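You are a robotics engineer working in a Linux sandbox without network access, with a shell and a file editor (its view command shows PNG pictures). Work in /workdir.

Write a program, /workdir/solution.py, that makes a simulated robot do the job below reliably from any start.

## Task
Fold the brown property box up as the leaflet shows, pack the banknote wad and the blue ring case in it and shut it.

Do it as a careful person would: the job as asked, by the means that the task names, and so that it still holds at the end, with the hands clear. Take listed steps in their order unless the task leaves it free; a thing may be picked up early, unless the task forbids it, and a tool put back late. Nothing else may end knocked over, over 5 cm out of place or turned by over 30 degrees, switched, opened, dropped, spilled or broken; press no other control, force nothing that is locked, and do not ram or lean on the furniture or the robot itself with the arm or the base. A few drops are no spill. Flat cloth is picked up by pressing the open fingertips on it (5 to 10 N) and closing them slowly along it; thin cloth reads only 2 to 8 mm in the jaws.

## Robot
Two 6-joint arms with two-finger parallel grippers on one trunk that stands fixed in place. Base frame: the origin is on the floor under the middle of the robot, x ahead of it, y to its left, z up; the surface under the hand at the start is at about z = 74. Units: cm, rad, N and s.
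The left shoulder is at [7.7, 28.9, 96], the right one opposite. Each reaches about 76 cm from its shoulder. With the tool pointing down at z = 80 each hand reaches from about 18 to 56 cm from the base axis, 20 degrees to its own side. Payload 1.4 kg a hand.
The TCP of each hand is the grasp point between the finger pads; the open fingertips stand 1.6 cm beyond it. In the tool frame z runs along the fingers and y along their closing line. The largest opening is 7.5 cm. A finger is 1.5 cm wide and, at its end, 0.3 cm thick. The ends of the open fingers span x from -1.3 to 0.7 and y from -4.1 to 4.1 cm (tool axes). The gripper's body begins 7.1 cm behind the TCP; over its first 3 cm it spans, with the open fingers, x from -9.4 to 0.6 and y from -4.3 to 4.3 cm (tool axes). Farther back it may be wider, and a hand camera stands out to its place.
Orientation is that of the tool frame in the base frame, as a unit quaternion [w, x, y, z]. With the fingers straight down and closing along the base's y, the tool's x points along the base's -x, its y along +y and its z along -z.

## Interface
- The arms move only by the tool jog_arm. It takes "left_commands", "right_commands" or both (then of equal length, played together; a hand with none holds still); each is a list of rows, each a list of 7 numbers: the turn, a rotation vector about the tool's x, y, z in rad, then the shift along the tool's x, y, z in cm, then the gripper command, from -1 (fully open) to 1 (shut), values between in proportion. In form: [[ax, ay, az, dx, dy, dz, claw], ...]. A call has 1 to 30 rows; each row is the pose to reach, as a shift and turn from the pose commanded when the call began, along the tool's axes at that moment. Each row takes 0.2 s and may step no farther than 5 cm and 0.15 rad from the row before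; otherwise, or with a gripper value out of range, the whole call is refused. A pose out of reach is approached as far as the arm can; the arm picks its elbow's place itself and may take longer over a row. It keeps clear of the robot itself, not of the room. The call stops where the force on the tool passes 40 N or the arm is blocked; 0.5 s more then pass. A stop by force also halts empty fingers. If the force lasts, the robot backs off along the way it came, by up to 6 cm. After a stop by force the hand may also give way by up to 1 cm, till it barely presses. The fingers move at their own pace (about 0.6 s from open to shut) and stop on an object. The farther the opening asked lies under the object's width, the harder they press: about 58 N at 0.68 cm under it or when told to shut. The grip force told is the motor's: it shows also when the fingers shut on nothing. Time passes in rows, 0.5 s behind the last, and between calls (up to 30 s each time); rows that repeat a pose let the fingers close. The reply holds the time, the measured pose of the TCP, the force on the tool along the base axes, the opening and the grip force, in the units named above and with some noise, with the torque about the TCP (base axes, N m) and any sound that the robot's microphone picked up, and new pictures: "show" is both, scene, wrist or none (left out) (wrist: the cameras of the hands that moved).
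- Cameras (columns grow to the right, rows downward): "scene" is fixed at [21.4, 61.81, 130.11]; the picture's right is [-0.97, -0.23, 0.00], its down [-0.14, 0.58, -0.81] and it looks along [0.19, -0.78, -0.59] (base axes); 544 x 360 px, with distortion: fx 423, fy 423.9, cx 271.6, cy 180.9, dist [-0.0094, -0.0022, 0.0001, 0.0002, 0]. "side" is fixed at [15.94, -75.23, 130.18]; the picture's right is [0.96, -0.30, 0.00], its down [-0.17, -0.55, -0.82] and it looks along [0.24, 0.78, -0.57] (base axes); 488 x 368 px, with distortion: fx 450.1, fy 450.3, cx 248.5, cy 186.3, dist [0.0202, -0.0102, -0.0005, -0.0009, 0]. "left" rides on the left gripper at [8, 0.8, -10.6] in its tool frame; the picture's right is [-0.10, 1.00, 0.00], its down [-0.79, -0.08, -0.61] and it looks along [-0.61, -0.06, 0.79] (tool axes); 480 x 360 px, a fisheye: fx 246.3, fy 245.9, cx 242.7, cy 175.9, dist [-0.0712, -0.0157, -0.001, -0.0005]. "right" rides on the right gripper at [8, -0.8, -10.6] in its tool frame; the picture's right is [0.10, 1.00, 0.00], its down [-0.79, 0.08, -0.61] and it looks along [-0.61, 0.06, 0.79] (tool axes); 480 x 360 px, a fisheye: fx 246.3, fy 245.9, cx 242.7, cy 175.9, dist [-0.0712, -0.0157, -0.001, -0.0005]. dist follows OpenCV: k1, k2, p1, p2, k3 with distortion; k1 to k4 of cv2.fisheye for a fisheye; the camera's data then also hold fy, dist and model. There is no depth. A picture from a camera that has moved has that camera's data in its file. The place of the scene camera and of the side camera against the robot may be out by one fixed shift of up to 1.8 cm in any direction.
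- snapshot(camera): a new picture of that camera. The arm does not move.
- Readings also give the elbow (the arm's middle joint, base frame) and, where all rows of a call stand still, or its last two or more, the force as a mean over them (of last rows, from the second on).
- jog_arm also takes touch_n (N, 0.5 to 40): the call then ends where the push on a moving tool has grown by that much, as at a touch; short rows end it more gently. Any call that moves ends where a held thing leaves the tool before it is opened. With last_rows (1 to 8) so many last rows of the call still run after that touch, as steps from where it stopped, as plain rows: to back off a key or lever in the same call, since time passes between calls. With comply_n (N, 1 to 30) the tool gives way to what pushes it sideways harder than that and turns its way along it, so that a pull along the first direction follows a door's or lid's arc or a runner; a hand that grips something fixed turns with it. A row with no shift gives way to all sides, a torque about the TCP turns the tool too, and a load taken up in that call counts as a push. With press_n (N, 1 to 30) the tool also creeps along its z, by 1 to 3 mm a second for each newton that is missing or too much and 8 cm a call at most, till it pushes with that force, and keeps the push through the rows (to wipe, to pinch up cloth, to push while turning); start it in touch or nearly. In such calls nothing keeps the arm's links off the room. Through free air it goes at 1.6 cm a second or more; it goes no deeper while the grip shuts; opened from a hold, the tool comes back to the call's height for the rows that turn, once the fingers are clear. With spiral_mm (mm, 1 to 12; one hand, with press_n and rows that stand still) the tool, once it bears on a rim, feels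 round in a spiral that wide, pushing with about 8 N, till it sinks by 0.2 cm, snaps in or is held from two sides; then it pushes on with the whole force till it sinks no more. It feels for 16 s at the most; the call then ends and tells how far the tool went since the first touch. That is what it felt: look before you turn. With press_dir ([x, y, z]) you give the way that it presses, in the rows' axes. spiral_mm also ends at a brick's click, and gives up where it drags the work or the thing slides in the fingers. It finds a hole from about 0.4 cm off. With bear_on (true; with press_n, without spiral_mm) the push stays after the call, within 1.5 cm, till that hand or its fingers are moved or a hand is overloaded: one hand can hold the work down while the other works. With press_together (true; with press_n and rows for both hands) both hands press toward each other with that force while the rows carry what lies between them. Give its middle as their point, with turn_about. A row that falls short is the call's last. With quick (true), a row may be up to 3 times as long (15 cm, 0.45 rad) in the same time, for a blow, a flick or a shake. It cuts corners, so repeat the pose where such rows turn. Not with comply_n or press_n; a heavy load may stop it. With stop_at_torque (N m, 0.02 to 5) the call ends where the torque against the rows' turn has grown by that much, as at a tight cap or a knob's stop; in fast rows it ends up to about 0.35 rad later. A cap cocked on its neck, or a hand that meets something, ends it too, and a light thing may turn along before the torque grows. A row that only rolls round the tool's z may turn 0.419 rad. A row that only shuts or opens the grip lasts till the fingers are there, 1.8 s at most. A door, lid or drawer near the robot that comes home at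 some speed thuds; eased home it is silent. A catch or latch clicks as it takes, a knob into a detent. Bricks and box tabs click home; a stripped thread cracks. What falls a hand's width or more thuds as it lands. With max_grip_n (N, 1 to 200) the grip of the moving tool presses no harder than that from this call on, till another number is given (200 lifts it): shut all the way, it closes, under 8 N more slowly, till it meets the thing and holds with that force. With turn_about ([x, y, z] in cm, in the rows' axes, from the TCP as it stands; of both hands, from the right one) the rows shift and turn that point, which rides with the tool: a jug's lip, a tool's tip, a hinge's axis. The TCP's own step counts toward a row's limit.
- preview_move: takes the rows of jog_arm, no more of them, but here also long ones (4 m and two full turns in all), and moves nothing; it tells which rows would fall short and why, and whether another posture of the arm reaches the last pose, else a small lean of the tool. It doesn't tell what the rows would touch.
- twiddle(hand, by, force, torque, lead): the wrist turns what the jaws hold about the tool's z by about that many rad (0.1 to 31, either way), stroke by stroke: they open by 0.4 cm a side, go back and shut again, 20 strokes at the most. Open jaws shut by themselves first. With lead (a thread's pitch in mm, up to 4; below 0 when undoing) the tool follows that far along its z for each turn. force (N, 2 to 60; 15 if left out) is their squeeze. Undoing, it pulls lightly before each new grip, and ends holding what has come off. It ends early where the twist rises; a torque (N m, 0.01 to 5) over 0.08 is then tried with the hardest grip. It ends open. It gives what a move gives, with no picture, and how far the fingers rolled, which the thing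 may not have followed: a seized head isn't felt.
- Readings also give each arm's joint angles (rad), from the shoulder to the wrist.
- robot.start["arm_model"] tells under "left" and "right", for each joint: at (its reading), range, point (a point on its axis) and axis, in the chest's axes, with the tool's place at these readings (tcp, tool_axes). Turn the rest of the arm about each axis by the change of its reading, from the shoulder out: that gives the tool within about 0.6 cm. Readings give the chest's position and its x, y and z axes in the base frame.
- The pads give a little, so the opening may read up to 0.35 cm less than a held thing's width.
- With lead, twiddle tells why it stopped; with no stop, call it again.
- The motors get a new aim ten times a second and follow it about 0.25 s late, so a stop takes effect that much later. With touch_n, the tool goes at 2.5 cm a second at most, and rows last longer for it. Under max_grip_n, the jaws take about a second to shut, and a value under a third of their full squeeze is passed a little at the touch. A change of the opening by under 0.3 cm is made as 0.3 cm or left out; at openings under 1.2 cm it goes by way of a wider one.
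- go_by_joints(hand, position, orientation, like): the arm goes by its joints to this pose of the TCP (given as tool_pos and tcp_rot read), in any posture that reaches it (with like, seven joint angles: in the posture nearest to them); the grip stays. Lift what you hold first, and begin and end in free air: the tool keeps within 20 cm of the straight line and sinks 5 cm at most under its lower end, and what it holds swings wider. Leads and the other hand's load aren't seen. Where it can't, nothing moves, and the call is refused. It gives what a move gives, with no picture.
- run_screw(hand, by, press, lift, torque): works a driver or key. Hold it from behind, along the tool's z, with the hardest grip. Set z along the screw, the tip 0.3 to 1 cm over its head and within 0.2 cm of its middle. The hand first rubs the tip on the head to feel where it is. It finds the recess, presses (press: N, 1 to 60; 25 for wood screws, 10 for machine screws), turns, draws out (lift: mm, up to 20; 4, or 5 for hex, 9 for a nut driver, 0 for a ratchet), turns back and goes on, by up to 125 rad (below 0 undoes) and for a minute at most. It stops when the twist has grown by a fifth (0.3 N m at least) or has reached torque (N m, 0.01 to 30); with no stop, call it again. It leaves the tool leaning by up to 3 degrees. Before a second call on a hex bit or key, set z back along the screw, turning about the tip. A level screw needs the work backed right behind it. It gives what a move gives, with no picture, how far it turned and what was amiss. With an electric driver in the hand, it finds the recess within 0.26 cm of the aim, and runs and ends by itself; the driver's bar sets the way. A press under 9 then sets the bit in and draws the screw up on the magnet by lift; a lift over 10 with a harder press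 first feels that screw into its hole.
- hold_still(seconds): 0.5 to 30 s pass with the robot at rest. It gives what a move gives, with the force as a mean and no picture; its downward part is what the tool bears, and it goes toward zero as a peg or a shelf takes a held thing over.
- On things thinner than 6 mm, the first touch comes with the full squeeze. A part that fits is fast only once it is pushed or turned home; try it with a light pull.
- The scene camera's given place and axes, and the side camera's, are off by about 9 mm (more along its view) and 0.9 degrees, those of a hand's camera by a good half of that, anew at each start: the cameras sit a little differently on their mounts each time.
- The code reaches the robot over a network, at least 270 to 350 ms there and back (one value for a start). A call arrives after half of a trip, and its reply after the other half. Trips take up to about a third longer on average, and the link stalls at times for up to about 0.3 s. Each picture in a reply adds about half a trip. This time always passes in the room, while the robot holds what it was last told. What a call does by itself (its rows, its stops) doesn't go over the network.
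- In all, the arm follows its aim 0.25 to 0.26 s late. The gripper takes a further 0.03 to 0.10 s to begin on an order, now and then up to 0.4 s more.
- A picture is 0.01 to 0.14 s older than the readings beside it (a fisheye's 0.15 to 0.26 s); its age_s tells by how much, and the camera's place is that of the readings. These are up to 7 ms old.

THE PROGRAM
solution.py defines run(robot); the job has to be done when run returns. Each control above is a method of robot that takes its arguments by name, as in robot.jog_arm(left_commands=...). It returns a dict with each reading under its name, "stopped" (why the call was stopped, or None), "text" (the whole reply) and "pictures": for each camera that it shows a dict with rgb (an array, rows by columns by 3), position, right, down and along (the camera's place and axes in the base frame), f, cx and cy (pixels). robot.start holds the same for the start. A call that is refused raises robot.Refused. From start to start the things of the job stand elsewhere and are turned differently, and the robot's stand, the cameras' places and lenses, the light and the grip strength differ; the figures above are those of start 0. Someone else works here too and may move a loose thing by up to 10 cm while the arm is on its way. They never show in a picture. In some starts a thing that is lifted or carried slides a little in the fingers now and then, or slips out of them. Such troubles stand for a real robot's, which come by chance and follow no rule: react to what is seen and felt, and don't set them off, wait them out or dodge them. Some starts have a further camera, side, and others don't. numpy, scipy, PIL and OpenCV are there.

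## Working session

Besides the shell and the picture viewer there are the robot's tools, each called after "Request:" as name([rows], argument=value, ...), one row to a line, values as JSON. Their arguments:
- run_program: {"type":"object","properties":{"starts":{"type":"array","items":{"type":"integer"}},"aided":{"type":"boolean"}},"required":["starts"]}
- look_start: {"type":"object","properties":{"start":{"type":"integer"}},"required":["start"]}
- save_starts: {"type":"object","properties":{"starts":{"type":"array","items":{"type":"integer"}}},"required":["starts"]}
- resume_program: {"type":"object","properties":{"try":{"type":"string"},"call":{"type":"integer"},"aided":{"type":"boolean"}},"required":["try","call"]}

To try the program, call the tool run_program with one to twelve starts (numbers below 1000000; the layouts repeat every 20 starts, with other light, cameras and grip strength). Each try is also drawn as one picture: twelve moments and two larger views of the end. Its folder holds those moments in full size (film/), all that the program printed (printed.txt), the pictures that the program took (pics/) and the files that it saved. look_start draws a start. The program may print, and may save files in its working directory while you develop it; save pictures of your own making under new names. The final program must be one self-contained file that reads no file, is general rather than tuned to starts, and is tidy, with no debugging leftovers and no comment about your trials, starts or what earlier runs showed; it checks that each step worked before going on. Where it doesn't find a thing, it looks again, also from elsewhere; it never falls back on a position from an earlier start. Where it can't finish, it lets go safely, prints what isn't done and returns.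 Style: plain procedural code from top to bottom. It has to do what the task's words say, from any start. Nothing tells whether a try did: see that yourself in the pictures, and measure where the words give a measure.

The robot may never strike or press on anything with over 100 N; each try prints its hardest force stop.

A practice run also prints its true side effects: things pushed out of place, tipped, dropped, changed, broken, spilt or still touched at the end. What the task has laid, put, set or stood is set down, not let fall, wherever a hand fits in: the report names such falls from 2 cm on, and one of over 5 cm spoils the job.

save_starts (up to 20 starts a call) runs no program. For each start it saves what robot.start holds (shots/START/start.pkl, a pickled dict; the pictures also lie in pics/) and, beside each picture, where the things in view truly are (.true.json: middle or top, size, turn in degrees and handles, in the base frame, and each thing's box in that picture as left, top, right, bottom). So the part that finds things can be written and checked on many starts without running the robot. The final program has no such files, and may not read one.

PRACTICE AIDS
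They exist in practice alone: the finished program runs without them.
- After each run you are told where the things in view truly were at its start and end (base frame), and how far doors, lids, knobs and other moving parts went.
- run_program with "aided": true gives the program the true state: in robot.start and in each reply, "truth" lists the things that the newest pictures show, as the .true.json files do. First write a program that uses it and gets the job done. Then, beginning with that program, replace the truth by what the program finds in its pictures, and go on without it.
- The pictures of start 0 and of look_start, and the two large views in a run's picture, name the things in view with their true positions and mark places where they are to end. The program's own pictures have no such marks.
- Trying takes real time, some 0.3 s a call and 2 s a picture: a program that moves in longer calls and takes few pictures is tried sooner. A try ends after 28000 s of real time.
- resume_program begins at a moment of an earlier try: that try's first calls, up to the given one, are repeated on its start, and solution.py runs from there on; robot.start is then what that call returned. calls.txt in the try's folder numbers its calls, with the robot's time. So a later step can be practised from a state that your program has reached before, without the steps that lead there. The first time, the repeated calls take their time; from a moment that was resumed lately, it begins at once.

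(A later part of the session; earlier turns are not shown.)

```bash
cd /workdir && ls && wc -l src/*.py
```

```text
L
_e.py
_t.py
brief.sh
build.py
cache
cam.py
dev.py
dry.py
dry_stubs.py
ed.py
final.py
last.sh
m.png
mkfind.py
mkfit.py
mkitem.py
moment.py
mont.py
old
pics
runs
shots
solution.py
src
start0
sum.sh
t.py
t2.py
tblank.py
tfind.py
tfit.py
tr.py
v
  197 src/a_arm.py
  283 src/b_move.py
  339 src/c_see.py
  217 src/c_track.py
  120 src/c_u_items.py
  783 src/d_steps.py
   96 src/e_main.py
  162 src/z_dbg.py
 2197 total
```

```bash
cd /workdir && cat src/d_steps.py | sed -n 1,420p
```

```text
# ---------------------------------------------------------------- hand poses and holds

def grip(h, camera, lean, pitch=0.0, yaw=0.0):
    """Fingers down with the camera 'in' (over the box), 'out' or 'near' (toward the robot); then the hand
    leans out to its own side, is pitched toward the robot and yawed toward it, all in degrees."""
    s = SIDE[h]
    R = aim(-EZ, {'in': -s * EY, 'out': s * EY, 'near': -EX}[camera])
    leaning, pitching = turn(EX, -s * lean), turn(EY, -pitch)
    return turn(EZ, s * yaw) @ (leaning @ pitching if camera == 'near' else pitching @ leaning) @ R


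def spot(h, u, v, z):
    """A point of the box frame, with v counted toward the hand's own side."""
    return np.array([u, SIDE[h] * v, z], float)


def wanted(h):
    """The hand's last waypoint in the box frame: point, orientation, opening."""
    p, R, gap, _ = S['want'][h]
    return apply(inv(S['box']), p), S['box'][:3, :3].T @ R, gap


def anchor(h):
    """Goes on from where the fingertips have really got to."""
    S['want'][h] = (apply(S['box'], tip(h)),) + S['want'][h][1:]
    return tip(h)


def lowest(R):
    """How far the shut fingertips reach under the point between them."""
    return max(-0.6 * R[2, 0], 0.5 * R[2, 0]) + 0.27 * abs(R[2, 1])


def landing(p, R, gap, force):
    """Waypoints that set the fingertips down on the point p, and only then press."""
    p = p + (lowest(R) - 0.2) * EZ
    return [at(p + EZ, R, gap), at(p + 0.4 * EZ, R, gap), at(p, R, gap), at(p, R, gap), at(p, R, gap, -force * EZ)]


def braced(h, points):
    """Ways for both hands, by which the holding hand pushes back as hard as this one pushes."""
    p, R, gap, push = S['want'][OTHER[h]]
    return {h: points, OTHER[h]: [(p, R, gap, push * EZ - 0.7 * point[3] * [1, 1, 0]) for point in points]}


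def follow(h, points, limit=3.0):
    """Pushes along the waypoints, aiming beyond each by what the fingertips fell short before."""
    lead, before = np.zeros(3), wanted(h)[0]
    for p, *rest in points:
        for _ in range(5):
            go({h: [at(p + lead, *rest)]})
            short = p - tip(h)
            rep(f'f {p.round(1)} err {(tip(h) - p).round(1)} g{gap_of(h)} F{felt(h).round()}')
            lead = lead + 0.7 * short
            lead *= min(1, limit / np.linalg.norm(lead))
            if np.linalg.norm(felt(h)) > 14:
                raise Failed('the card jammed')
            if short @ unit(p - before) < 0.45:
                break
        before = p


def rise(*hands, height=7):
    ways = {}
    for h in hands:
        p, R, gap = wanted(h)
        ways[h] = [at(p, R, gap), at(p + 0.5 * EZ, R, gap), at(p + height * EZ, R, gap)]
    go(ways, step=2, rest=0)


def let_go(h, gap=3):
    """Opens the jaws to the gap and draws them back, but not toward the other hand, and more upward if there is no room."""
    def room(point):
        q, spare = posture(h, point)
        return min(1, 30 * spare, *clearances(h, q, gap, [], balls(OTHER[h], joints(OTHER[h])))[:2])
    p, R, shut = wanted(h)
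    gap, (u, v, z) = max(gap, shut), -R[:, 2]
    ends = [at(p + out * unit(spot(h, u, max(SIDE[h] * v, 0), z + up)), R, gap) for up in (0, 0.6, 3) for out in (7, 4.5)]
    S['hold'][h] = None
    if max(ends, key=room) is not ends[0]: note('let_go', h, [round(room(e), 1) for e in ends])
    go({h: [at(p, R, shut), at(p, R, gap), at(p, R, gap), max(ends, key=room)]}, step=1.5, max_grip_n=200)


def release(h):
    """Ends the hold that a hand has, if any. The front wall springs back unless something else keeps it up."""
    if S['hold'][h] == 'front' != S['hold'][OTHER[h]] and not any(map(rolled, HANDS)):
        S['fold']['front'] *= 0.45
    if S['hold'][h] == 'pin':
        S['hold'][h] = None
        rise(h, height=3)
    elif S['hold'][h] in ITEMS:
        put_aside(h)
    elif S['hold'][h] == 'wing':
        unclamp_wing(h)
    elif S['hold'][h]:
        let_go(h)


def pin(h, u, v, R, gap, force):
    """Holds the card down on the table with the fingertips."""
    release(h)
    p = spot(h, u, v, CARD)
    travel(h, at(p + 3 * EZ, R, gap))
    go({h: landing(p, R, gap, force)}, step=2)
    S['hold'][h] = 'pin'


def pinch(h, way, hold=None):
    """Goes along a way at whose end the jaws shut on the card, and keeps note of the hold."""
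    go({h: way}, rest=3, max_grip_n=200); rep('pinched', h)
    if gap_of(h) < CARD / 3:
        raise Failed('the jaws missed the card')
    S['hold'][h] = hold


def expect(name, low, high):
    if not low <= S['fold'][name] <= high:
        raise Failed(f'the {name} crease stands at {S["fold"][name]:.0f} degrees')


# ---------------------------------------------------------------- picking up and setting down

GRASP, CARRY, HOVER, OVER_WALL = 0.6, 1.8, 5.0, 7.4  # heights of the fingertips


def best_grasp(name, pitches, widest):
    """The hand, place, orientation and width by which an item is taken most easily."""
    x, y, yaw = S['items'][name]
    h = 'left' if y > 0 else 'right'
    options = []
    for k, pitch in product(range(4), pitches):
        base, R, width = on_table(x, y, yaw + 90 * (k + 1)), grip(h, 'near', 0, pitch), ITEMS[name][k % 2]
        (q, low), (_, high) = (posture(h, at(z * EZ, R, base=base)) for z in (GRASP, HOVER))
        if width <= widest and min(low, high) > 0.1 and clearances(h, q, OPEN, *in_the_way(OTHER[h]))[1] > 1:
            options.append((min(low, high) + 0.3 * base[0, 0] - width, (h, base, R, width)))
    if not options:
        raise Failed(f'the {name} is out of reach')
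    return max(options, key=lambda option: option[0])[1]


def look_at_item(name):
    """Looks at an item from close by, and seeks it anew if it is not where it was. Tells whether it was there."""
    x, y, _ = S['items'][name]
    h = 'left' if y > 0 else 'right'
    dx, dy, _ = [x, y, 0] - S['arm'][h]['point'][0]
    back, pitch = (np.interp(np.hypot(dx, dy), [51, 65], ends) for ends in ((5, 12), (25, 55)))
    travel(h, at([-back, 0, 12], grip(h, 'near', 0, pitch), OPEN, base=on_table(x, y, np.degrees(np.arctan2(dy, dx)))), rest=2)
    score, place = fit_item([trace_edges(look(h)[0])], name, S['items'][name])
    if score > 0.77:
        S['items'][name] = place
        return True
    find_item(name)
    return np.hypot(*S['items'][name][:2] - [x, y]) < 1


def carry(h, way, step=2):
    """Moves the item that a hand holds, and makes sure before and after that it is still in the fingers."""
    if gap_of(h) > 1.3:
        go({h: way}, step=step)
    if gap_of(h) <= 1.3:
        S['hold'][h] = None
        raise Failed('it slipped from the fingers')


def pick(name, pitches=(33,), widest=6):
    """Takes an item by its sides and lifts it a little. Gives the hand."""
    for _ in range(6):
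        if not look_at_item(name):
            continue
        h, base, S['grasp'], width = best_grasp(name, pitches, widest)
        over, on = (at(z * EZ, S['grasp'], OPEN, base=base) for z in (HOVER, GRASP))
        travel(h, over)
        go({h: [on]})
        go({h: [at(GRASP * EZ, S['grasp'], base=base)]}, rest=5, max_grip_n=20); rep('grip', h)
        if abs(gap_of(h) - width) < 0.4 and tip(h)[2] < GRASP + 0.5:
            S['hold'][h] = name
            del S['items'][name]
            carry(h, [at(CARRY * EZ, S['grasp'], base=base)], 1)
            return h
        go({h: [on, over]}, step=2, max_grip_n=200)
        find_item(name)
    raise Failed(f'the {name} could not be picked up')


def set_down(h, base, height):
    """Lowers what the hand holds, lets go of it and rises."""
    carry(h, [at(GRASP * EZ, S['grasp'], base=base)], 1); rep('down', h)
    if tip(h)[2] > GRASP + 1.2:
        raise Failed('it came down on something')
    gap = min(gap_of(h) + 0.8, OPEN)
    S['hold'][h] = None
    go({h: [at(GRASP * EZ, S['grasp'], gap, base=base)]}, rest=3)
    go({h: [at(height * EZ, S['grasp'], gap, base=base)]}, step=2, max_grip_n=200)


def put_aside(h):
    """Sets the item that a hand holds where the hands do not pass while they fold the box."""
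    name, narrow = S['hold'][h], gap_of(h) < 6
    goal = on_table(45, SIDE[h] * 39.5, 0 if narrow else -SIDE[h] * 45)
    p, R, _ = wanted(h)
    if all(map(rolled, HANDS)) and abs(p[1]) < 14:
        carry(h, [at(q, R) for q in ((p[0], p[1], OVER_WALL), spot(h, -1, 18, OVER_WALL), spot(h, -1, 18, CARRY))])
    carry(h, [at(CARRY * EZ, S['grasp'], base=goal)])
    set_down(h, goal, HOVER)
    S['items'][name] = place_of(goal) + [0, 0, 90 * narrow]


def parked(name):
    return abs(S['items'][name][1]) > 37.5


def park(name):
    h = pick(name, (0, 15, 33, 45), 7)
    put_aside(h)
    look_at_item(name)
    travel(h, home(h))
    if not parked(name):
        raise Failed(f'the {name} is not where it was set down')


def free_berth(h):
    """Where (v) an item goes: in the hand's own half of the box, or in the middle of the room beside the other item."""
    for name, place in S['packed'].items():
        taken = placed(SHAPES[name], place)[:, 1]
        return (taken.min() - 6.9) / 2 if place[1] > 0 else (taken.max() + 6.9) / 2
    return SIDE[h] * 2.9


def hold_box(h):
    """Holds the walled box in its working place by the lid, which has to lean forward lest the box tip over."""
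    hold_lid(h, max(96, 91 + S['fold']['lid']), S['work'])


def pack(name):
    clear_hands()
    if not lies_at(S['work'], 3):
        hold_box('left' if S['box'][1, 3] > 0 else 'right')
        clear_hands()
    h = pick(name)
    v = free_berth(h)
    carry(h, [at(spot(h, -1, 18, CARRY), S['grasp'])])
    see_box([OTHER[h]])
    travel(OTHER[h], home(OTHER[h]))
    if not lies_at(S['work'], 4):
        raise Failed('the box has moved')
    carry(h, [at(p, S['grasp']) for p in (spot(h, -1, 18, OVER_WALL), (-1, v, OVER_WALL), (0, v, OVER_WALL - 0.4))])
    inject('over', h)  # dev
    set_down(h, S['box'] @ frame(p=(0.1, v, 0)), 9)
    note('packed', true_item(name))
    S['packed'][name] = np.array([0.1, v, 90])
    travel(h, home(h))


# ---------------------------------------------------------------- laying the blank out

# Fingertip point, way of the fingers and side of the camera, for the left hand.
STUDY = np.array([[(2, 8, 15), (0.1, -0.1, -1), (-0.3, 1, 0)],
                  [(6, 0, 11), (0.45, -0.1, -1), (-1, 0, 0)],
                  [(3, 2, 7), (0.1, -0.8, -1), (-1, 0, 0)],
                  [(6, 10, 7), (0.3, -1, -0.9), (-0.3, -1, 0)],
                  [(-6, 3, 7), (-0.25, -0.3, -1), (0, 1, 0)],
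                  [(8, 4, 7), (0.5, -0.4, -1), (0.3, 1, 0)],
                  [(0, 15, 7), (0.0, 0.2, -1), (-1, 0, 0)]])


def clear_place(x, swept):
    """The place nearest to (x, 0) at which these points of the box frame keep off the leaflet."""
    shifts = [(back, y) for back, y in product(np.arange(0, 9.5, 0.5), (0, 3, 6, 8)) if back < 3 or y >= 6]
    for back, y in sorted(shifts, key=lambda shift: shift[0] + 0.3 * shift[1]):
        place = on_table(x - back, y, 0)
        if off_leaflet(apply(place, swept)) > 1.5:
            break
    return place


def plan_places():
    """Chooses where the box is worked on: within reach and well on the table, which begins some way before the blank."""
    x = S['places'][0][0]
    near = np.clip(x - 9, 36, 40)
    S['flat'] = clear_place(near, [(24.5, v, 0) for v in range(-7, 27, 3)] + [(18, -12, 0)])
    S['upright'] = clear_place(near, [(17, v, 0) for v in range(-24, 25, 3)])
    S['work'] = on_table(np.clip(x - 6.5, 38, 43), 0, 0)
    note('places', place_of(S['flat']), place_of(S['upright']), place_of(S['work']))


def drag_hold(h):
    """Where a hand presses on the blank to slide it: farther out, the closer the blank lies to the robot's plate."""
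    x = apply(S['box'], spot(h, 1, 11, 0))[0]
    u, v, yaw = (np.interp(x, [19, 24, 30], values) for values in ((8, 3.5, 1), (7.5, 10, 11), (25, 30, 40)))
    return spot(h, u, v, CARD), S['box'][:3, :3].T @ grip(h, 'out', 25, yaw=yaw)


def slide(goal, force):
    """Slides the box to its goal under the fingertips of both hands, which press on it."""
    start, end = place_of(S['box']), place_of(goal)
    held = {h: anchor(h) for h in HANDS}
    pulls = {h: force * (0.5 * unit(apply(goal, p) - apply(S['box'], p)) - EZ) for h, p in held.items()}
    places = [on_table(*(start + s * (end - start))) for s in (0, 0.25, 0.5, 0.75, 1)]
    go({h: [(apply(B, held[h]), S['want'][h][1], 0.0, pulls[h]) for B in places] for h in HANDS})
    S['box'] = goal
    for _ in range(4):
        lags = {h: goal[:3, :3] @ (held[h] - tip(h)) * [1, 1, 0] for h in HANDS}
        rep(f'lags {lags}')
        if max(np.linalg.norm(lag) for lag in lags.values()) < 0.25:
            break
        go({h: [(S['want'][h][0] + lags[h],) + S['want'][h][1:]] for h in HANDS})
    go({h: [at(tip(h), wanted(h)[1], 0, -force * EZ)] for h in HANDS}, rest=0)


def lies_at(goal, slack=1.0):
    off = place_of(inv(goal) @ S['box'])
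    return np.hypot(*off[:2]) < 1.2 * slack and abs(off[2]) < 3 * slack


def drag_blank(goal):
    """Brings the blank to where both hands can work on it."""
    for _ in range(4):
        if lies_at(goal):
            return
        points = {h: drag_hold(h) for h in HANDS}
        swing({h: [at(p + 7 * EZ, R)] for h, (p, R) in points.items()}, rest=0)
        go({h: landing(p, R, 0, 5) for h, (p, R) in points.items()}, step=2)
        slide(goal, 5)
        S['places'].append(place_of(goal))
        rise(*HANDS)
        swing({h: [at(spot(h, 2, 12, 14), grip(h, 'out', 10, yaw=20), OPEN)] for h in HANDS}, rest=2)
        if not any([add_view(view, 15) for view in look(*HANDS)]) and not any([add_view(view, 15) for view in survey(1)]):
            raise Failed('the flat box was lost from view')
        calibrate()
    raise Failed('the flat box could not be slid into reach')


def lay_out():
    views = find_blank()
    find_leaflet(views)
    for name in ITEMS:
        find_item(name, views)
    study_blank(STUDY[:3])
    find_leaflet(views)
    plan_places()


def settle_blank():
    drag_blank(S['flat'])
    study_blank(STUDY)
    S['studied'] = True


# ---------------------------------------------------------------- the back wall

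def catch_edge(h, R, gap, edge, inward):
    """Sets the fingertips on the table and brings them up against an edge of the card."""
    outside = edge - 1.1 * inward
    travel(h, at(outside + 2.5 * EZ, R, gap))
    go({h: landing(outside, R, gap, 3)})
    p = anchor(h)
    go({h: [at(p, R, gap, -EZ), at(p + 0.8 * inward, R, gap, 2 * inward - EZ)]}, step=0.3)
    for push in (3, 6):
        if np.linalg.norm(anchor(h) - edge) > 2:
            break
        go(braced(h, [at(tip(h), R, gap, push * inward - 2 * EZ)]))
    return anchor(h)


def lift_edge(h, gap, leans, force):
    """Pushes on the edge of a wing, toward its crease, and carries it up by friction."""
    inward, R = spot(h, 0, -1, 0), grip(h, 'near', leans[0], 20)
    edge = spot(h, 15.7, 12, 0) + gap / 2 * R @ inward
    start = catch_edge(h, R, gap, edge, inward)
    for angles in ((0.3, 1, 4, 7), (9.5,), (12,), (15,), (18,), (22,), (27,), (32,), (37,)):
        way = []
        for a in angles:
            Q, R = turn(SIDE[h] * EX, a), grip(h, 'near', np.interp(a, [0, 1, 7], leans), 20)
            push, lift = np.interp(a, [4, 12], [6, force]), np.interp(a, [0, 1, 7, 17], [-1.5, 0, 1.1, 3.2])
            way.append(at(start + 4.2 * (inward - Q @ inward), R, gap, Q @ (push * inward + lift * EZ)))
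        go({h: way}, step=0.15); rep(f'f pry {a} {tip(h) - wanted(h)[0]}')
        if (tip(h) - wanted(h)[0]) @ inward > 0.9:
            break
    rep(f'pry {start - edge} {a}')
    go(braced(h, [at(tip(h), R, gap), at(edge - 2 * inward + 3 * EZ, R, gap)]))


def pry_wing(h):
    """Bends a wing of the lid up off the table: with the pad of one finger, or else with the shut fingertips."""
    o = OTHER[h]
    if not lies_at(S['flat'], 2):
        drag_blank(S['flat'])
    travel(h, home(h))
    pin(o, 14.5, 4, grip(o, 'out', 40, 10), 6, 18)
    see_box([h])
    if not lies_at(S['flat'], 2):
        raise Failed('the flat box has moved')
    for force, (gap, leans) in product((10, 12, 8), ((7, (3, 3, 3)), (0, (-3, 8, 12)))):
        lift_edge(h, gap, leans, force)
        see_box([h], {h + ' wing': (25, 30)})
        if S['fold'][h + ' wing'] > 10:
            break
    expect(h + ' wing', 10, 120)


def lid_point(h, a, r, v):
    return spot(h, DEEP, v, 0) + turn(-EY, a) @ [r, 0, 0]


def lift_lid(h):
    """Takes the raised wing in the jaws and lifts the lid by it, so that the back crease breaks."""
    def point(lid, gap, reach=2.8, wing=27):
        T = panel_poses({**S['fold'], 'back': lid, 'lid': 0, h + ' wing': wing})[h + ' wing']
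        return at(apply(T, spot(h, 15.6, WING + reach, CARD / 2)),
                  turn(-EY, lid) @ grip(h, 'near', 89 - wing, np.interp(wing, [27, 60], [5, 25])), gap)
    o = OTHER[h]
    if S['fold'][h + ' wing'] < 10:
        pry_wing(h)
    pin(o, -1, 4, grip(o, 'out', 40, 5), 4, 16)
    bent, R = min(S['fold'][h + ' wing'], 80), grip(h, 'near', 62, 5)
    if bent < 35:
        travel(h, at(spot(h, 15.6, 14, 2.5), R, 3))
        go({h: [at(spot(h, 15.6, v, 1.6), R, 3) for v in (12.5, 9.9)]})
    else:
        travel(h, point(0, 4, 7, bent))
```

```bash
cd /workdir && cat src/d_steps.py | sed -n 420,790p
```

```text
        travel(h, point(0, 4, 7, bent))
        go({h: [point(0, 4, wing=bent), point(0, 0.5, wing=bent), point(0, 0.5, wing=bent / 2 + 13)]})
    pinch(h, [point(0, 0)])
    go({h: [point(a, 0) for a in (15, 30, 45, 62)]}); rep('up', h)
    go({h: [point(45, 0), point(28, 0), point(28, 3), point(28, 3), point(28, 3, 7)]})
    see_box([h], {'back': (24, 12), h + ' wing': (25, 12)})
    expect('back', 14, 60)


def raise_back(h):
    """Pushes the back wall over almost flat, from where it springs back upright."""
    def point(a, r):
        R = grip(h, 'near', np.interp(a, [15, 40, 90, 145], [70, 78, 75, 62]), np.interp(a, [35, 90], [20, 0]))
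        return at(lid_point(h, a, r, 6.5), R)
    o = OTHER[h]
    pin(o, 0, 16.5, grip(o, 'out', 41), 7, 18)
    travel(h, at(spot(h, 17, 14, 1.8), grip(h, 'near', 70, 20)))
    sweep = [(9, 12), (25, 11), (45, 9.5), (65, 8), (90, 7), (120, 5.5), (145, 4.5), (170, 4.2)]
    go({h: [point(a, r) for a, r in sweep]}, step=0.8)
    p, R, _ = wanted(h)
    go({h: [at(p, R, 0, -5 * EZ)]}, rest=8); rep('press', h)
    go({h: [at(lid_point(h, a, r, 6.5), R) for a, r in ((160, 4.2), (120, 4.2), (90, 4.2), (60, 4.2), (30, 5.5))]}, step=0.6)
    go({h: [at(spot(h, 10, 16, 4), R)]}, step=2)
    see_box([h], {'back': (80, 20), h + ' wing': (26, 10)})
    expect('back', 65, 100)


def flatten_wing(h):
    """Bends a wing back into the plane of the lid, out of the way of the hands."""
    def point(back, a, r, gap):
        wing = panel_poses({**S['fold'], 'back': back, h + ' wing': a})[h + ' wing']
        return at(apply(wing, spot(h, 15, WING + r, 0)), turn(SIDE[h] * EZ, a) @ grip(h, 'out', 30), gap)
    if S['fold']['front'] > 20:
        hold_front(OTHER[h], 88)
    elif not S['hold'][OTHER[h]]:
        pin(OTHER[h], 0, 16.5, grip(OTHER[h], 'out', 41), 7, 18)
    back, bent = S['fold']['back'], S['fold'][h + ' wing']
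    travel(h, point(back, bent, 6, 4.5))
    go({h: [point(a, bent, 2.7, gap) for a, gap in ((back, 4.5), (back, 1.5), (88, 1.5), (88, 0))]}, rest=2)
    go({h: [point(88, a, 2.7, 0) for a in (0, -15, -27)]}, rest=2); rep('turned')
    go({h: [point(88, *rest) for rest in ((-15, 2.7, 0), (-5, 2.7, 0), (-5, 2.7, 4), (-5, 2.7, 4), (-5, 7, 4))]})
    see_box([h], {h + ' wing': (0, 12), 'back': (84, 6)})
    expect(h + ' wing', -25, 14)


def lid_folds(angle):
    """How the two creases share the angle between lid and table."""
    return {'back': min(angle, 89), 'lid': max(angle - 89, 0)}


def on_lid(h, angle, gap, out=0, push=0):
    """The waypoint with the jaws round the lid, which stands at this angle to the table, and one of its wings."""
    lid = panel_poses({**S['fold'], 'floor': 0, **lid_folds(angle)})['lid']
    R = grip(h, 'out', 60, angle - 90)
    return at(apply(lid, spot(h, DEEP + 9, 7, CARD / 2)) - out * R[:, 2], R, gap, -push * EZ)


def hold_lid(h, angle, goal):
    """Takes the upright lid in the jaws, slides the box to a goal and holds it down with the lid at the angle."""
    now = max(S['fold']['back'] + S['fold']['lid'], 79)
    if S['hold'][h] != 'lid':
        release(h)
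        travel(h, on_lid(h, now, 6.5, 8))
        pinch(h, [on_lid(h, now, 6.5), on_lid(h, now, 0)], 'lid')
    release(OTHER[h])
    go({h: [on_lid(h, angle, 0)]}, rest=0)
    S['box'] = goal
    go({h: [on_lid(h, angle, 0), on_lid(h, angle, 0, push=10)]})
    see_box([OTHER[h]], {name: (a, 6) for name, a in lid_folds(angle).items()}, 1.0)


# ---------------------------------------------------------------- the front wall and the ears

def on_front(h, angle, gap, tilt=0, reach=2.4, push=0, lean=35):
    """The waypoint with the jaws round the front wall, which stands at this angle to the table while the floor
    is tilted up about the back crease."""
    crease = DEEP * EX + turn(EY, tilt) @ spot(h, -2 * DEEP, 4, CARD / 2)
    return at(crease + turn(EY, angle) @ [-reach, 0, 0], grip(h, 'out', lean, 90 - angle), gap, -push * EZ)


def tip_back(h):
    """Pushes the lid down on the table, so that the floor stands up with the front wall on top."""
    if not lies_at(S['flat'], 2):
        hold_lid(h, 84, S['flat'])
    release(h)
    R = grip(h, 'out', 35, 20)
    travel(OTHER[h], home(OTHER[h]))
    travel(h, at(lid_point(h, 110, 11, 5), R))
    go({h: [at(lid_point(h, a, 11, 5), R) for a in (90, 70, 50, 30)]}, step=0.6, rest=4)
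    go({h: [at(spot(h, 14, 14, 10), R)]}, step=2)
    see_box([h], {'floor': (73, 30), 'back': (73, 6)}, 1.5)
    expect('floor', 55, 105)


def raise_front(h):
    """Takes the front wall of the box that lies on its back, and bends it while setting the box down again."""
    if S['fold']['floor'] < 55:
        tip_back(OTHER[h])
    tilt, start = S['fold']['floor'], place_of(S['box'])
    travel(OTHER[h], home(OTHER[h]))
    travel(h, on_front(h, tilt, 6, tilt, 8))
    pinch(h, [on_front(h, tilt, 6, tilt), on_front(h, tilt, 0, tilt)], 'front')
    go({h: [on_front(h, 62, 0, 62), on_front(h, 62, 0, 62, push=4), on_front(h, 90, 0, 50, push=4)]}); rep('bent', h)
    way = []
    for a, part in ((35, 0.5), (17, 1), (0, 1)):
        S['box'] = on_table(*start + part * (place_of(S['work']) - start))
        way.append(on_front(h, 90, 0, a, push=1))
    go({h: way + [on_front(h, 80, 0), on_front(h, 80, 0, push=12)]}); rep('down', h)
    see_box([OTHER[h]], {'floor': (0, 1), 'front': (80, 8)}, 1.5)
    expect('front', 65, 100)


def hold_front(h, angle):
    """Takes the front wall in the jaws, stands it at the angle and holds the box down by it, in its working place."""
    if 'front' not in S['hold'].values() and S['box'][0, 3] < 35.5:
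        hold_lid(OTHER[h], 84, S['work'])
    now, gap = max(S['fold']['front'], 68), np.interp(S['fold']['front'], [45, 68], [7.4, 4.5])
    if S['hold'][h] != 'front':
        release(h)
        travel(h, on_front(h, now, gap, reach=7.5, lean=44))
        pinch(h, [on_front(h, now, opening, lean=44) for opening in (gap, 0)], 'front')
        S['fold']['front'] = now
        release(OTHER[h])
    p, R, _ = wanted(h)
    T = hinge((-DEEP, 0, 0), EY, np.radians(angle - now))
    if not lies_at(S['work'], 1.5):
        go({h: [at(p, R)]}, rest=0)
        S['box'] = S['work']
    go({h: [at(apply(T, p), T[:3, :3] @ R), at(apply(T, p), T[:3, :3] @ R, 0, -12 * EZ)]})
    see_box([OTHER[h]], {'front': (angle, 6), 'back': (S['fold']['back'], 5)}, 1.0)


def fold_ear(h, wall):
    """Sweeps an ear of the 'back' or 'front' wall inward, far enough for it to spring back square."""
    name, end = f'{h} {wall} ear', 1 if wall == 'back' else -1
    crease = spot(h, end * (DEEP + 0.2), EAR, 2.0 if end > 0 else 1.6)

    def point(a, more=0):
        if end > 0:
            R = grip(h, 'near', *(np.interp(a, [20, 90, 140], ends) for ends in ((60, 55, 42), (0, 5, 35), (0, 25, 42))))
        else:
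            R = grip(h, 'out', np.interp(a, [40, 150], [35, 40]), np.interp(a, [40, 150], [8, -10]))
        r = np.interp(a, [40, 90], [3.6, 3.3]) + more
        return crease + r * spot(h, -end * np.sin(np.radians(a)), np.cos(np.radians(a)), 0), R
    if wall == 'back':
        hold_lid(OTHER[h], 84, S['upright'])
    else:
        hold_front(OTHER[h], 80)
    first = S['fold'][name] - 35
    travel(h, at(*point(first, 2)))
    go({h: [at(*point(a)) for a in (first, -30, -10, 15) if a >= first]})
    follow(h, [point(a) for a in (40, 65, 90, 115, 135, 150, 162, 168) if a > first], 2); rep('swept', h)
    go({h: [at(*point(a)) for a in (140, 110, 80, 60)] + [at(*point(50, 2.5))]})
    see_box([h], {name: (96, 25)})
    expect(name, 78, 125)


# ---------------------------------------------------------------- the side walls

# Places (v, z) of the inner and the outer fingertip, by which a side flap is stood up and rolled over.
STAND_UP = [((15.8, 3.2), (16.3, 2.4)), ((14, 5.4), (15.5, 2.7)), ((11.8, 7), (13.8, 3)), ((9.5, 7.6), (11.8, 3)),
            ((8.2, 7.9), (10.4, 3))]
ROLL_OVER = [((6.8, 7.9), (9.2, 3)), ((5.8, 7.1), (8.8, 3)), ((5.3, 6), (8.7, 3)), ((5.2, 4.8), (8.7, 3)),
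             ((5.4, 3.8), (8.7, 2.8)), ((5.9, 2.9), (8.7, 2.5)), ((6.5, 2.2), (8.7, 2.1))]


def side_creases(h):
    return tuple(f'{h} {name}' for name in ('outer', 'top', 'inner', 'front ear', 'back ear'))


def rolled(h):
    """Whether a side wall is in its place, be its tab home or not."""
    outer, top, inner = (S['fold'][name] for name in side_creases(h)[:3])
    return outer > 80 and outer + top + inner > 255


def jaws(h, inner, outer):
    """The waypoint that puts the two fingertips at these places (v, z)."""
    (v, z), (dv, dz) = np.add(inner, outer) / 2, np.subtract(outer, inner)
    return spot(h, -1.5, v, z), grip(h, 'near', np.degrees(np.arctan2(-dz, dv)), 23), np.hypot(dv, dz)


def in_wall(h, v, lean, gap, push=0, z=1.1):
    """The waypoint with the jaws round a side wall, or over it."""
    return at(spot(h, -1.3 - z / 6, v, z), grip(h, 'near', lean, 21), gap, -push * EZ)


def rock_wall(h):
    """Squeezes the rolled wall and rocks it: one way lifts its tab over the floor, the other draws it into its slot."""
    go({h: [in_wall(h, 7.9, -7, 0)]}, rest=5, max_grip_n=8); rep('f shut', h)
    go({h: [in_wall(h, 8.1, 3, 0), in_wall(h, 8, 10, 0)]}, step=0.3); rep('f out', h)
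    go({h: [in_wall(h, 8, 10, 0, 8)]}, rest=3, max_grip_n=45)
    for v, lean in ((8.35, 0), (8.4, -7), (8.5, -14), (8.65, -19)):
        go({h: [in_wall(h, v, lean, 0, 8)]}, step=0.3, rest=2); rep(f'f in {lean}', h)
        if h in S['clicked'] or gap_of(h) > 0.9 - 0.07 * lean:
            break
    rep(f'seated {lean}')


def seat_tab(h):
    go({h: [in_wall(h, 7.9, -7, 2.8)]})
    inject('seat', h)  # dev
    for _ in range(3):
        rock_wall(h)
        if h in S['clicked']:
            break
    go({h: [at(*wanted(h)[:2], 3), in_wall(h, 8.35, 0, 3), in_wall(h, 8.35, 0, 3, z=7), in_wall(h, 16, 20, 3, z=9)]},
       max_grip_n=200)


def roll_side(h):
    """Gets the fingers under a side flap, stands it up and rolls it over the ears until its tab is home."""
    o, was_rolled = OTHER[h], rolled(h)
    S['clicked'].discard(h)
    hold_front(o, 88)
    R = grip(h, 'near', 55, 28)
    travel(h, at(spot(h, 0, 22, 1.5), R))
    held = wanted(o)
    tilted = S['box'] @ hinge(spot(o, 0, WIDE, 0), SIDE[h] * EX, np.radians(8))
    go({o: [at(*held, -2 * EZ), at(*held, -2 * EZ, base=tilted)]})
    go({h: [at(spot(h, 0, 20, 0.6), R), at(spot(h, 0, 16.5, 0.6), R), at(spot(h, 0, 16.5, 2), R)]})
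    go({o: [at(*held, -2 * EZ), at(*held, -12 * EZ)]})
    go({h: [at(*jaws(h, *pair)) for pair in STAND_UP]}); rep('up', h)
    follow(h, [jaws(h, *pair) for pair in ROLL_OVER], 4); rep('rolled', h)
    seat_tab(h)
    see_box([h], {'back': (87, 5), **dict.fromkeys(side_creases(h), (90, 3))})
    if not rolled(h):
        raise Failed(f'the {h} wall has sprung open')
    if was_rolled:  # a wall that stays put through all this without a click was home already
        S['clicked'].add(h)
    if h not in S['clicked']:
        raise Failed(f'the {h} wall did not click home')


# ---------------------------------------------------------------- the lid

def round_wing(h, a, beyond=0, push=0, fold=None):
    """The waypoint with one finger behind the lid and the other behind its wing, which is folded by a degrees."""
    along, front = turn(EZ, a)[:2] @ [beyond + np.interp(a, [120, 170], [2.9, 2.3]), -0.3, 0]
    rear = min(front, -np.interp(a, [100, 140], [1, 0.1]))
    lid = panel_poses({**S['fold'], **(fold or {})})['lid']
    p, R = spot(h, DEEP + HIGH + 4.9, WING + 0.1 + along, (front + rear) / 2), lid[:3, :3]
    return apply(lid, p), R @ turn(EY, 90) @ grip(h, 'out', 72), front - rear, push * R @ turn(SIDE[h] * EX, a) @ EZ


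def clamp_wing(h):
    """Folds a wing flat against the lid and keeps both in the jaws."""
    first = S['fold'][h + ' wing'] - 25
    travel(h, at(*round_wing(h, first / 2, 3.5)))
    go({h: [at(*round_wing(h, a)) for a in (first, 5)]})
    follow(h, [round_wing(h, a, push=np.interp(a, [45, 110], [2, 1])) for a in (30, 45, 60, 75, 90, 112, 135, 155)], 4)
    go({h: [at(*round_wing(h, 178)[:2])]}, rest=5, max_grip_n=20); rep('clamped', h)
    S['hold'][h] = 'wing'


def clamp_wings():
    """Clamps wings that were folded before, both at once so that the box stays put."""
    first = min(S['fold'][h + ' wing'] for h in HANDS) - 25
    for h in HANDS:
        travel(h, at(*round_wing(h, first / 2, 3.5)))
    sweep = list(zip(np.linspace(first, 160, 6), (0, 1, 2, 2, 2, 2)))
    go({h: [at(*round_wing(h, a, push=push)) for a, push in sweep] for h in HANDS}, step=0.5)
    go({h: [at(*round_wing(h, 178)[:2])] for h in HANDS}, rest=5, max_grip_n=20); rep('clamped', *HANDS)
    S['hold'] = dict.fromkeys(HANDS, 'wing')


def unclamp_wing(h):
    """Lets a clamped wing spring back along its arc, so that it does not drag the box after the hand."""
    S['hold'][h] = None
    go({h: [at(*round_wing(h, a)) for a in (178, 155, 135, 112, 90, 70)] + [at(*round_wing(h, 35, 3.5))]}, max_grip_n=200)


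def fold_wings(h):
    """Folds both wings in and the lid half way; the other hand keeps its wing clamped."""
    o = OTHER[h]
    if S['fold'][o + ' wing'] > 40:
        clamp_wings()
    else:
        hold_box(o)
        clamp_wing(h)
        go({h: [at(*wanted(h), -10 * EZ)]})
        release(o)
        see_box([o], {h + ' wing': (170, 3), 'lid': (S['fold']['lid'], 8)})
        clamp_wing(o)
    folds = [{'back': 90, 'lid': lid} for lid in np.linspace(S['fold']['lid'], 45, 5)[1:]]
    go({k: [at(*round_wing(k, 178, fold=fold)[:2], 0, -3 * EZ) for fold in folds] for k in HANDS}, max_grip_n=200); rep('lid', *HANDS)
    let_go(h, 1.8)
    see_box([h], {h + ' wing': (103, 12), o + ' wing': (170, 3), 'lid': (45, 10)}, 1.0)
    expect(h + ' wing', 90, 130)


def round_corner(h, lid, tuck, push=0.0):
    """The waypoint with one finger on the tuck flap and the other over the lid, or on it once the flap is folded."""
    poses = panel_poses({**S['fold'], 'back': 90, 'lid': lid, 'tuck': tuck})
    far = apply(poses['lid'], spot(h, DEEP + HIGH + 6.3, 2.5, -0.1))
    near = apply(poses['tuck'], spot(h, DEEP + HIGH + LID + 3.2, 2.5, -0.1))
    du, _, dz = far - near
    dz = max(dz, 0.25 * du)
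    return (near + [du / 2, 0, dz / 2], grip(h, 'out', 25, np.degrees(np.arctan2(dz, du))), np.hypot(du, dz),
            push * poses['tuck'][:3, 2])


def fold_tuck(h):
    o = OTHER[h]
    p, R, _ = wanted(o)
    travel(h, home(h))
    S['box'] = on_table(41, 4, 15)
    go({o: [at(p, R, 0, -EZ)]}, rest=0)
    go({o: [at(p, R, 0, -5 * EZ)]})
    see_box([h], {'lid': (45, 8)}, 1.0)
    lid = S['fold']['lid'] + S['fold']['back'] - 90
    p, R, gap, _ = round_corner(h, lid, 0)
    travel(h, at(p + 3 * EZ, R, gap))
    go({h: [at(p + 0.5 * EZ, R, gap)]})
    for a, push in ((25, 3.5), (50, 3.5), (75, 3.5), (95, 3), (114, 3)):
        go(braced(h, [at(*round_corner(h, lid + 1, a, push))])); rep(f'tuck {a}', h)


def straddle(h, near, far):
    """The waypoint that puts the two fingertips at these places (u, z) over the box."""
    (u, z), (du, dz) = np.add(near, far) / 2, np.subtract(far, near)
    return spot(h, u, 2.5, z), grip(h, 'out', 25, np.degrees(np.arctan2(dz, du))), np.hypot(du, dz)


def shut_lid(h):
    o = OTHER[h]
    held, lid = {k: S['want'][k] for k in HANDS}, S['fold']['lid'] + S['fold']['back'] - 90
    for a in (54, 62, 69):
        T = S['box'] @ hinge((DEEP, 0, HIGH), -EY, np.radians(a - lid)) @ inv(S['box'])
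        go({k: [at(*held[k][:3], base=T)[:3] + held[k][3:]] for k in HANDS}); rep(f'lid {a}', h, o)
    inject('lid', h)  # dev
    go({k: [at(*wanted(k), -EZ)] for k in HANDS})
    let_go(o, 1.4); rep('o left')
    for near, far, push in (((-4.6, 5.7), (-1.1, 7), 2), ((-5.6, 6.1), (-1.3, 6.3), 3),
                            ((-6, 6.3), (-1.5, 5.15), 3), ((-6, 6.3), (-1.5, 5.15), 8)):
        go({h: [at(*straddle(h, near, far), -push * EZ)]}); rep(f'shut', h)


def press_lid(h):
    p = apply(panel_poses(S['fold'])['lid'], spot(h, DEEP + HIGH + 7.5, 0, 0))
    R = grip(h, 'out', 20, 5)
    travel(h, at(p + 3 * EZ, R))
    go({h: [at(p, R), at((p[0], 0, HIGH), R), at((p[0], 0, HIGH), R, 0, -8 * EZ)]}, step=0.5)


def is_shut():
    return S['fold']['back'] + S['fold']['lid'] > 175


def close_box(h):
    if S['fold']['lid'] < 65:
        fold_wings(h)
        fold_tuck(h)
        shut_lid(h)
    else:
        travel(OTHER[h], home(OTHER[h]))
        press_lid(h)
    S['fold'].update({'lid': 88, 'tuck': 88, 'left wing': 103, 'right wing': 103})
    rise(h, height=5)
    see_box(HANDS, {'back': (90, 2), 'lid': (88, 25), 'tuck': (88, 12)}, 1.0, 0.82)
    if not is_shut():
        raise Failed('the lid stands open')
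```

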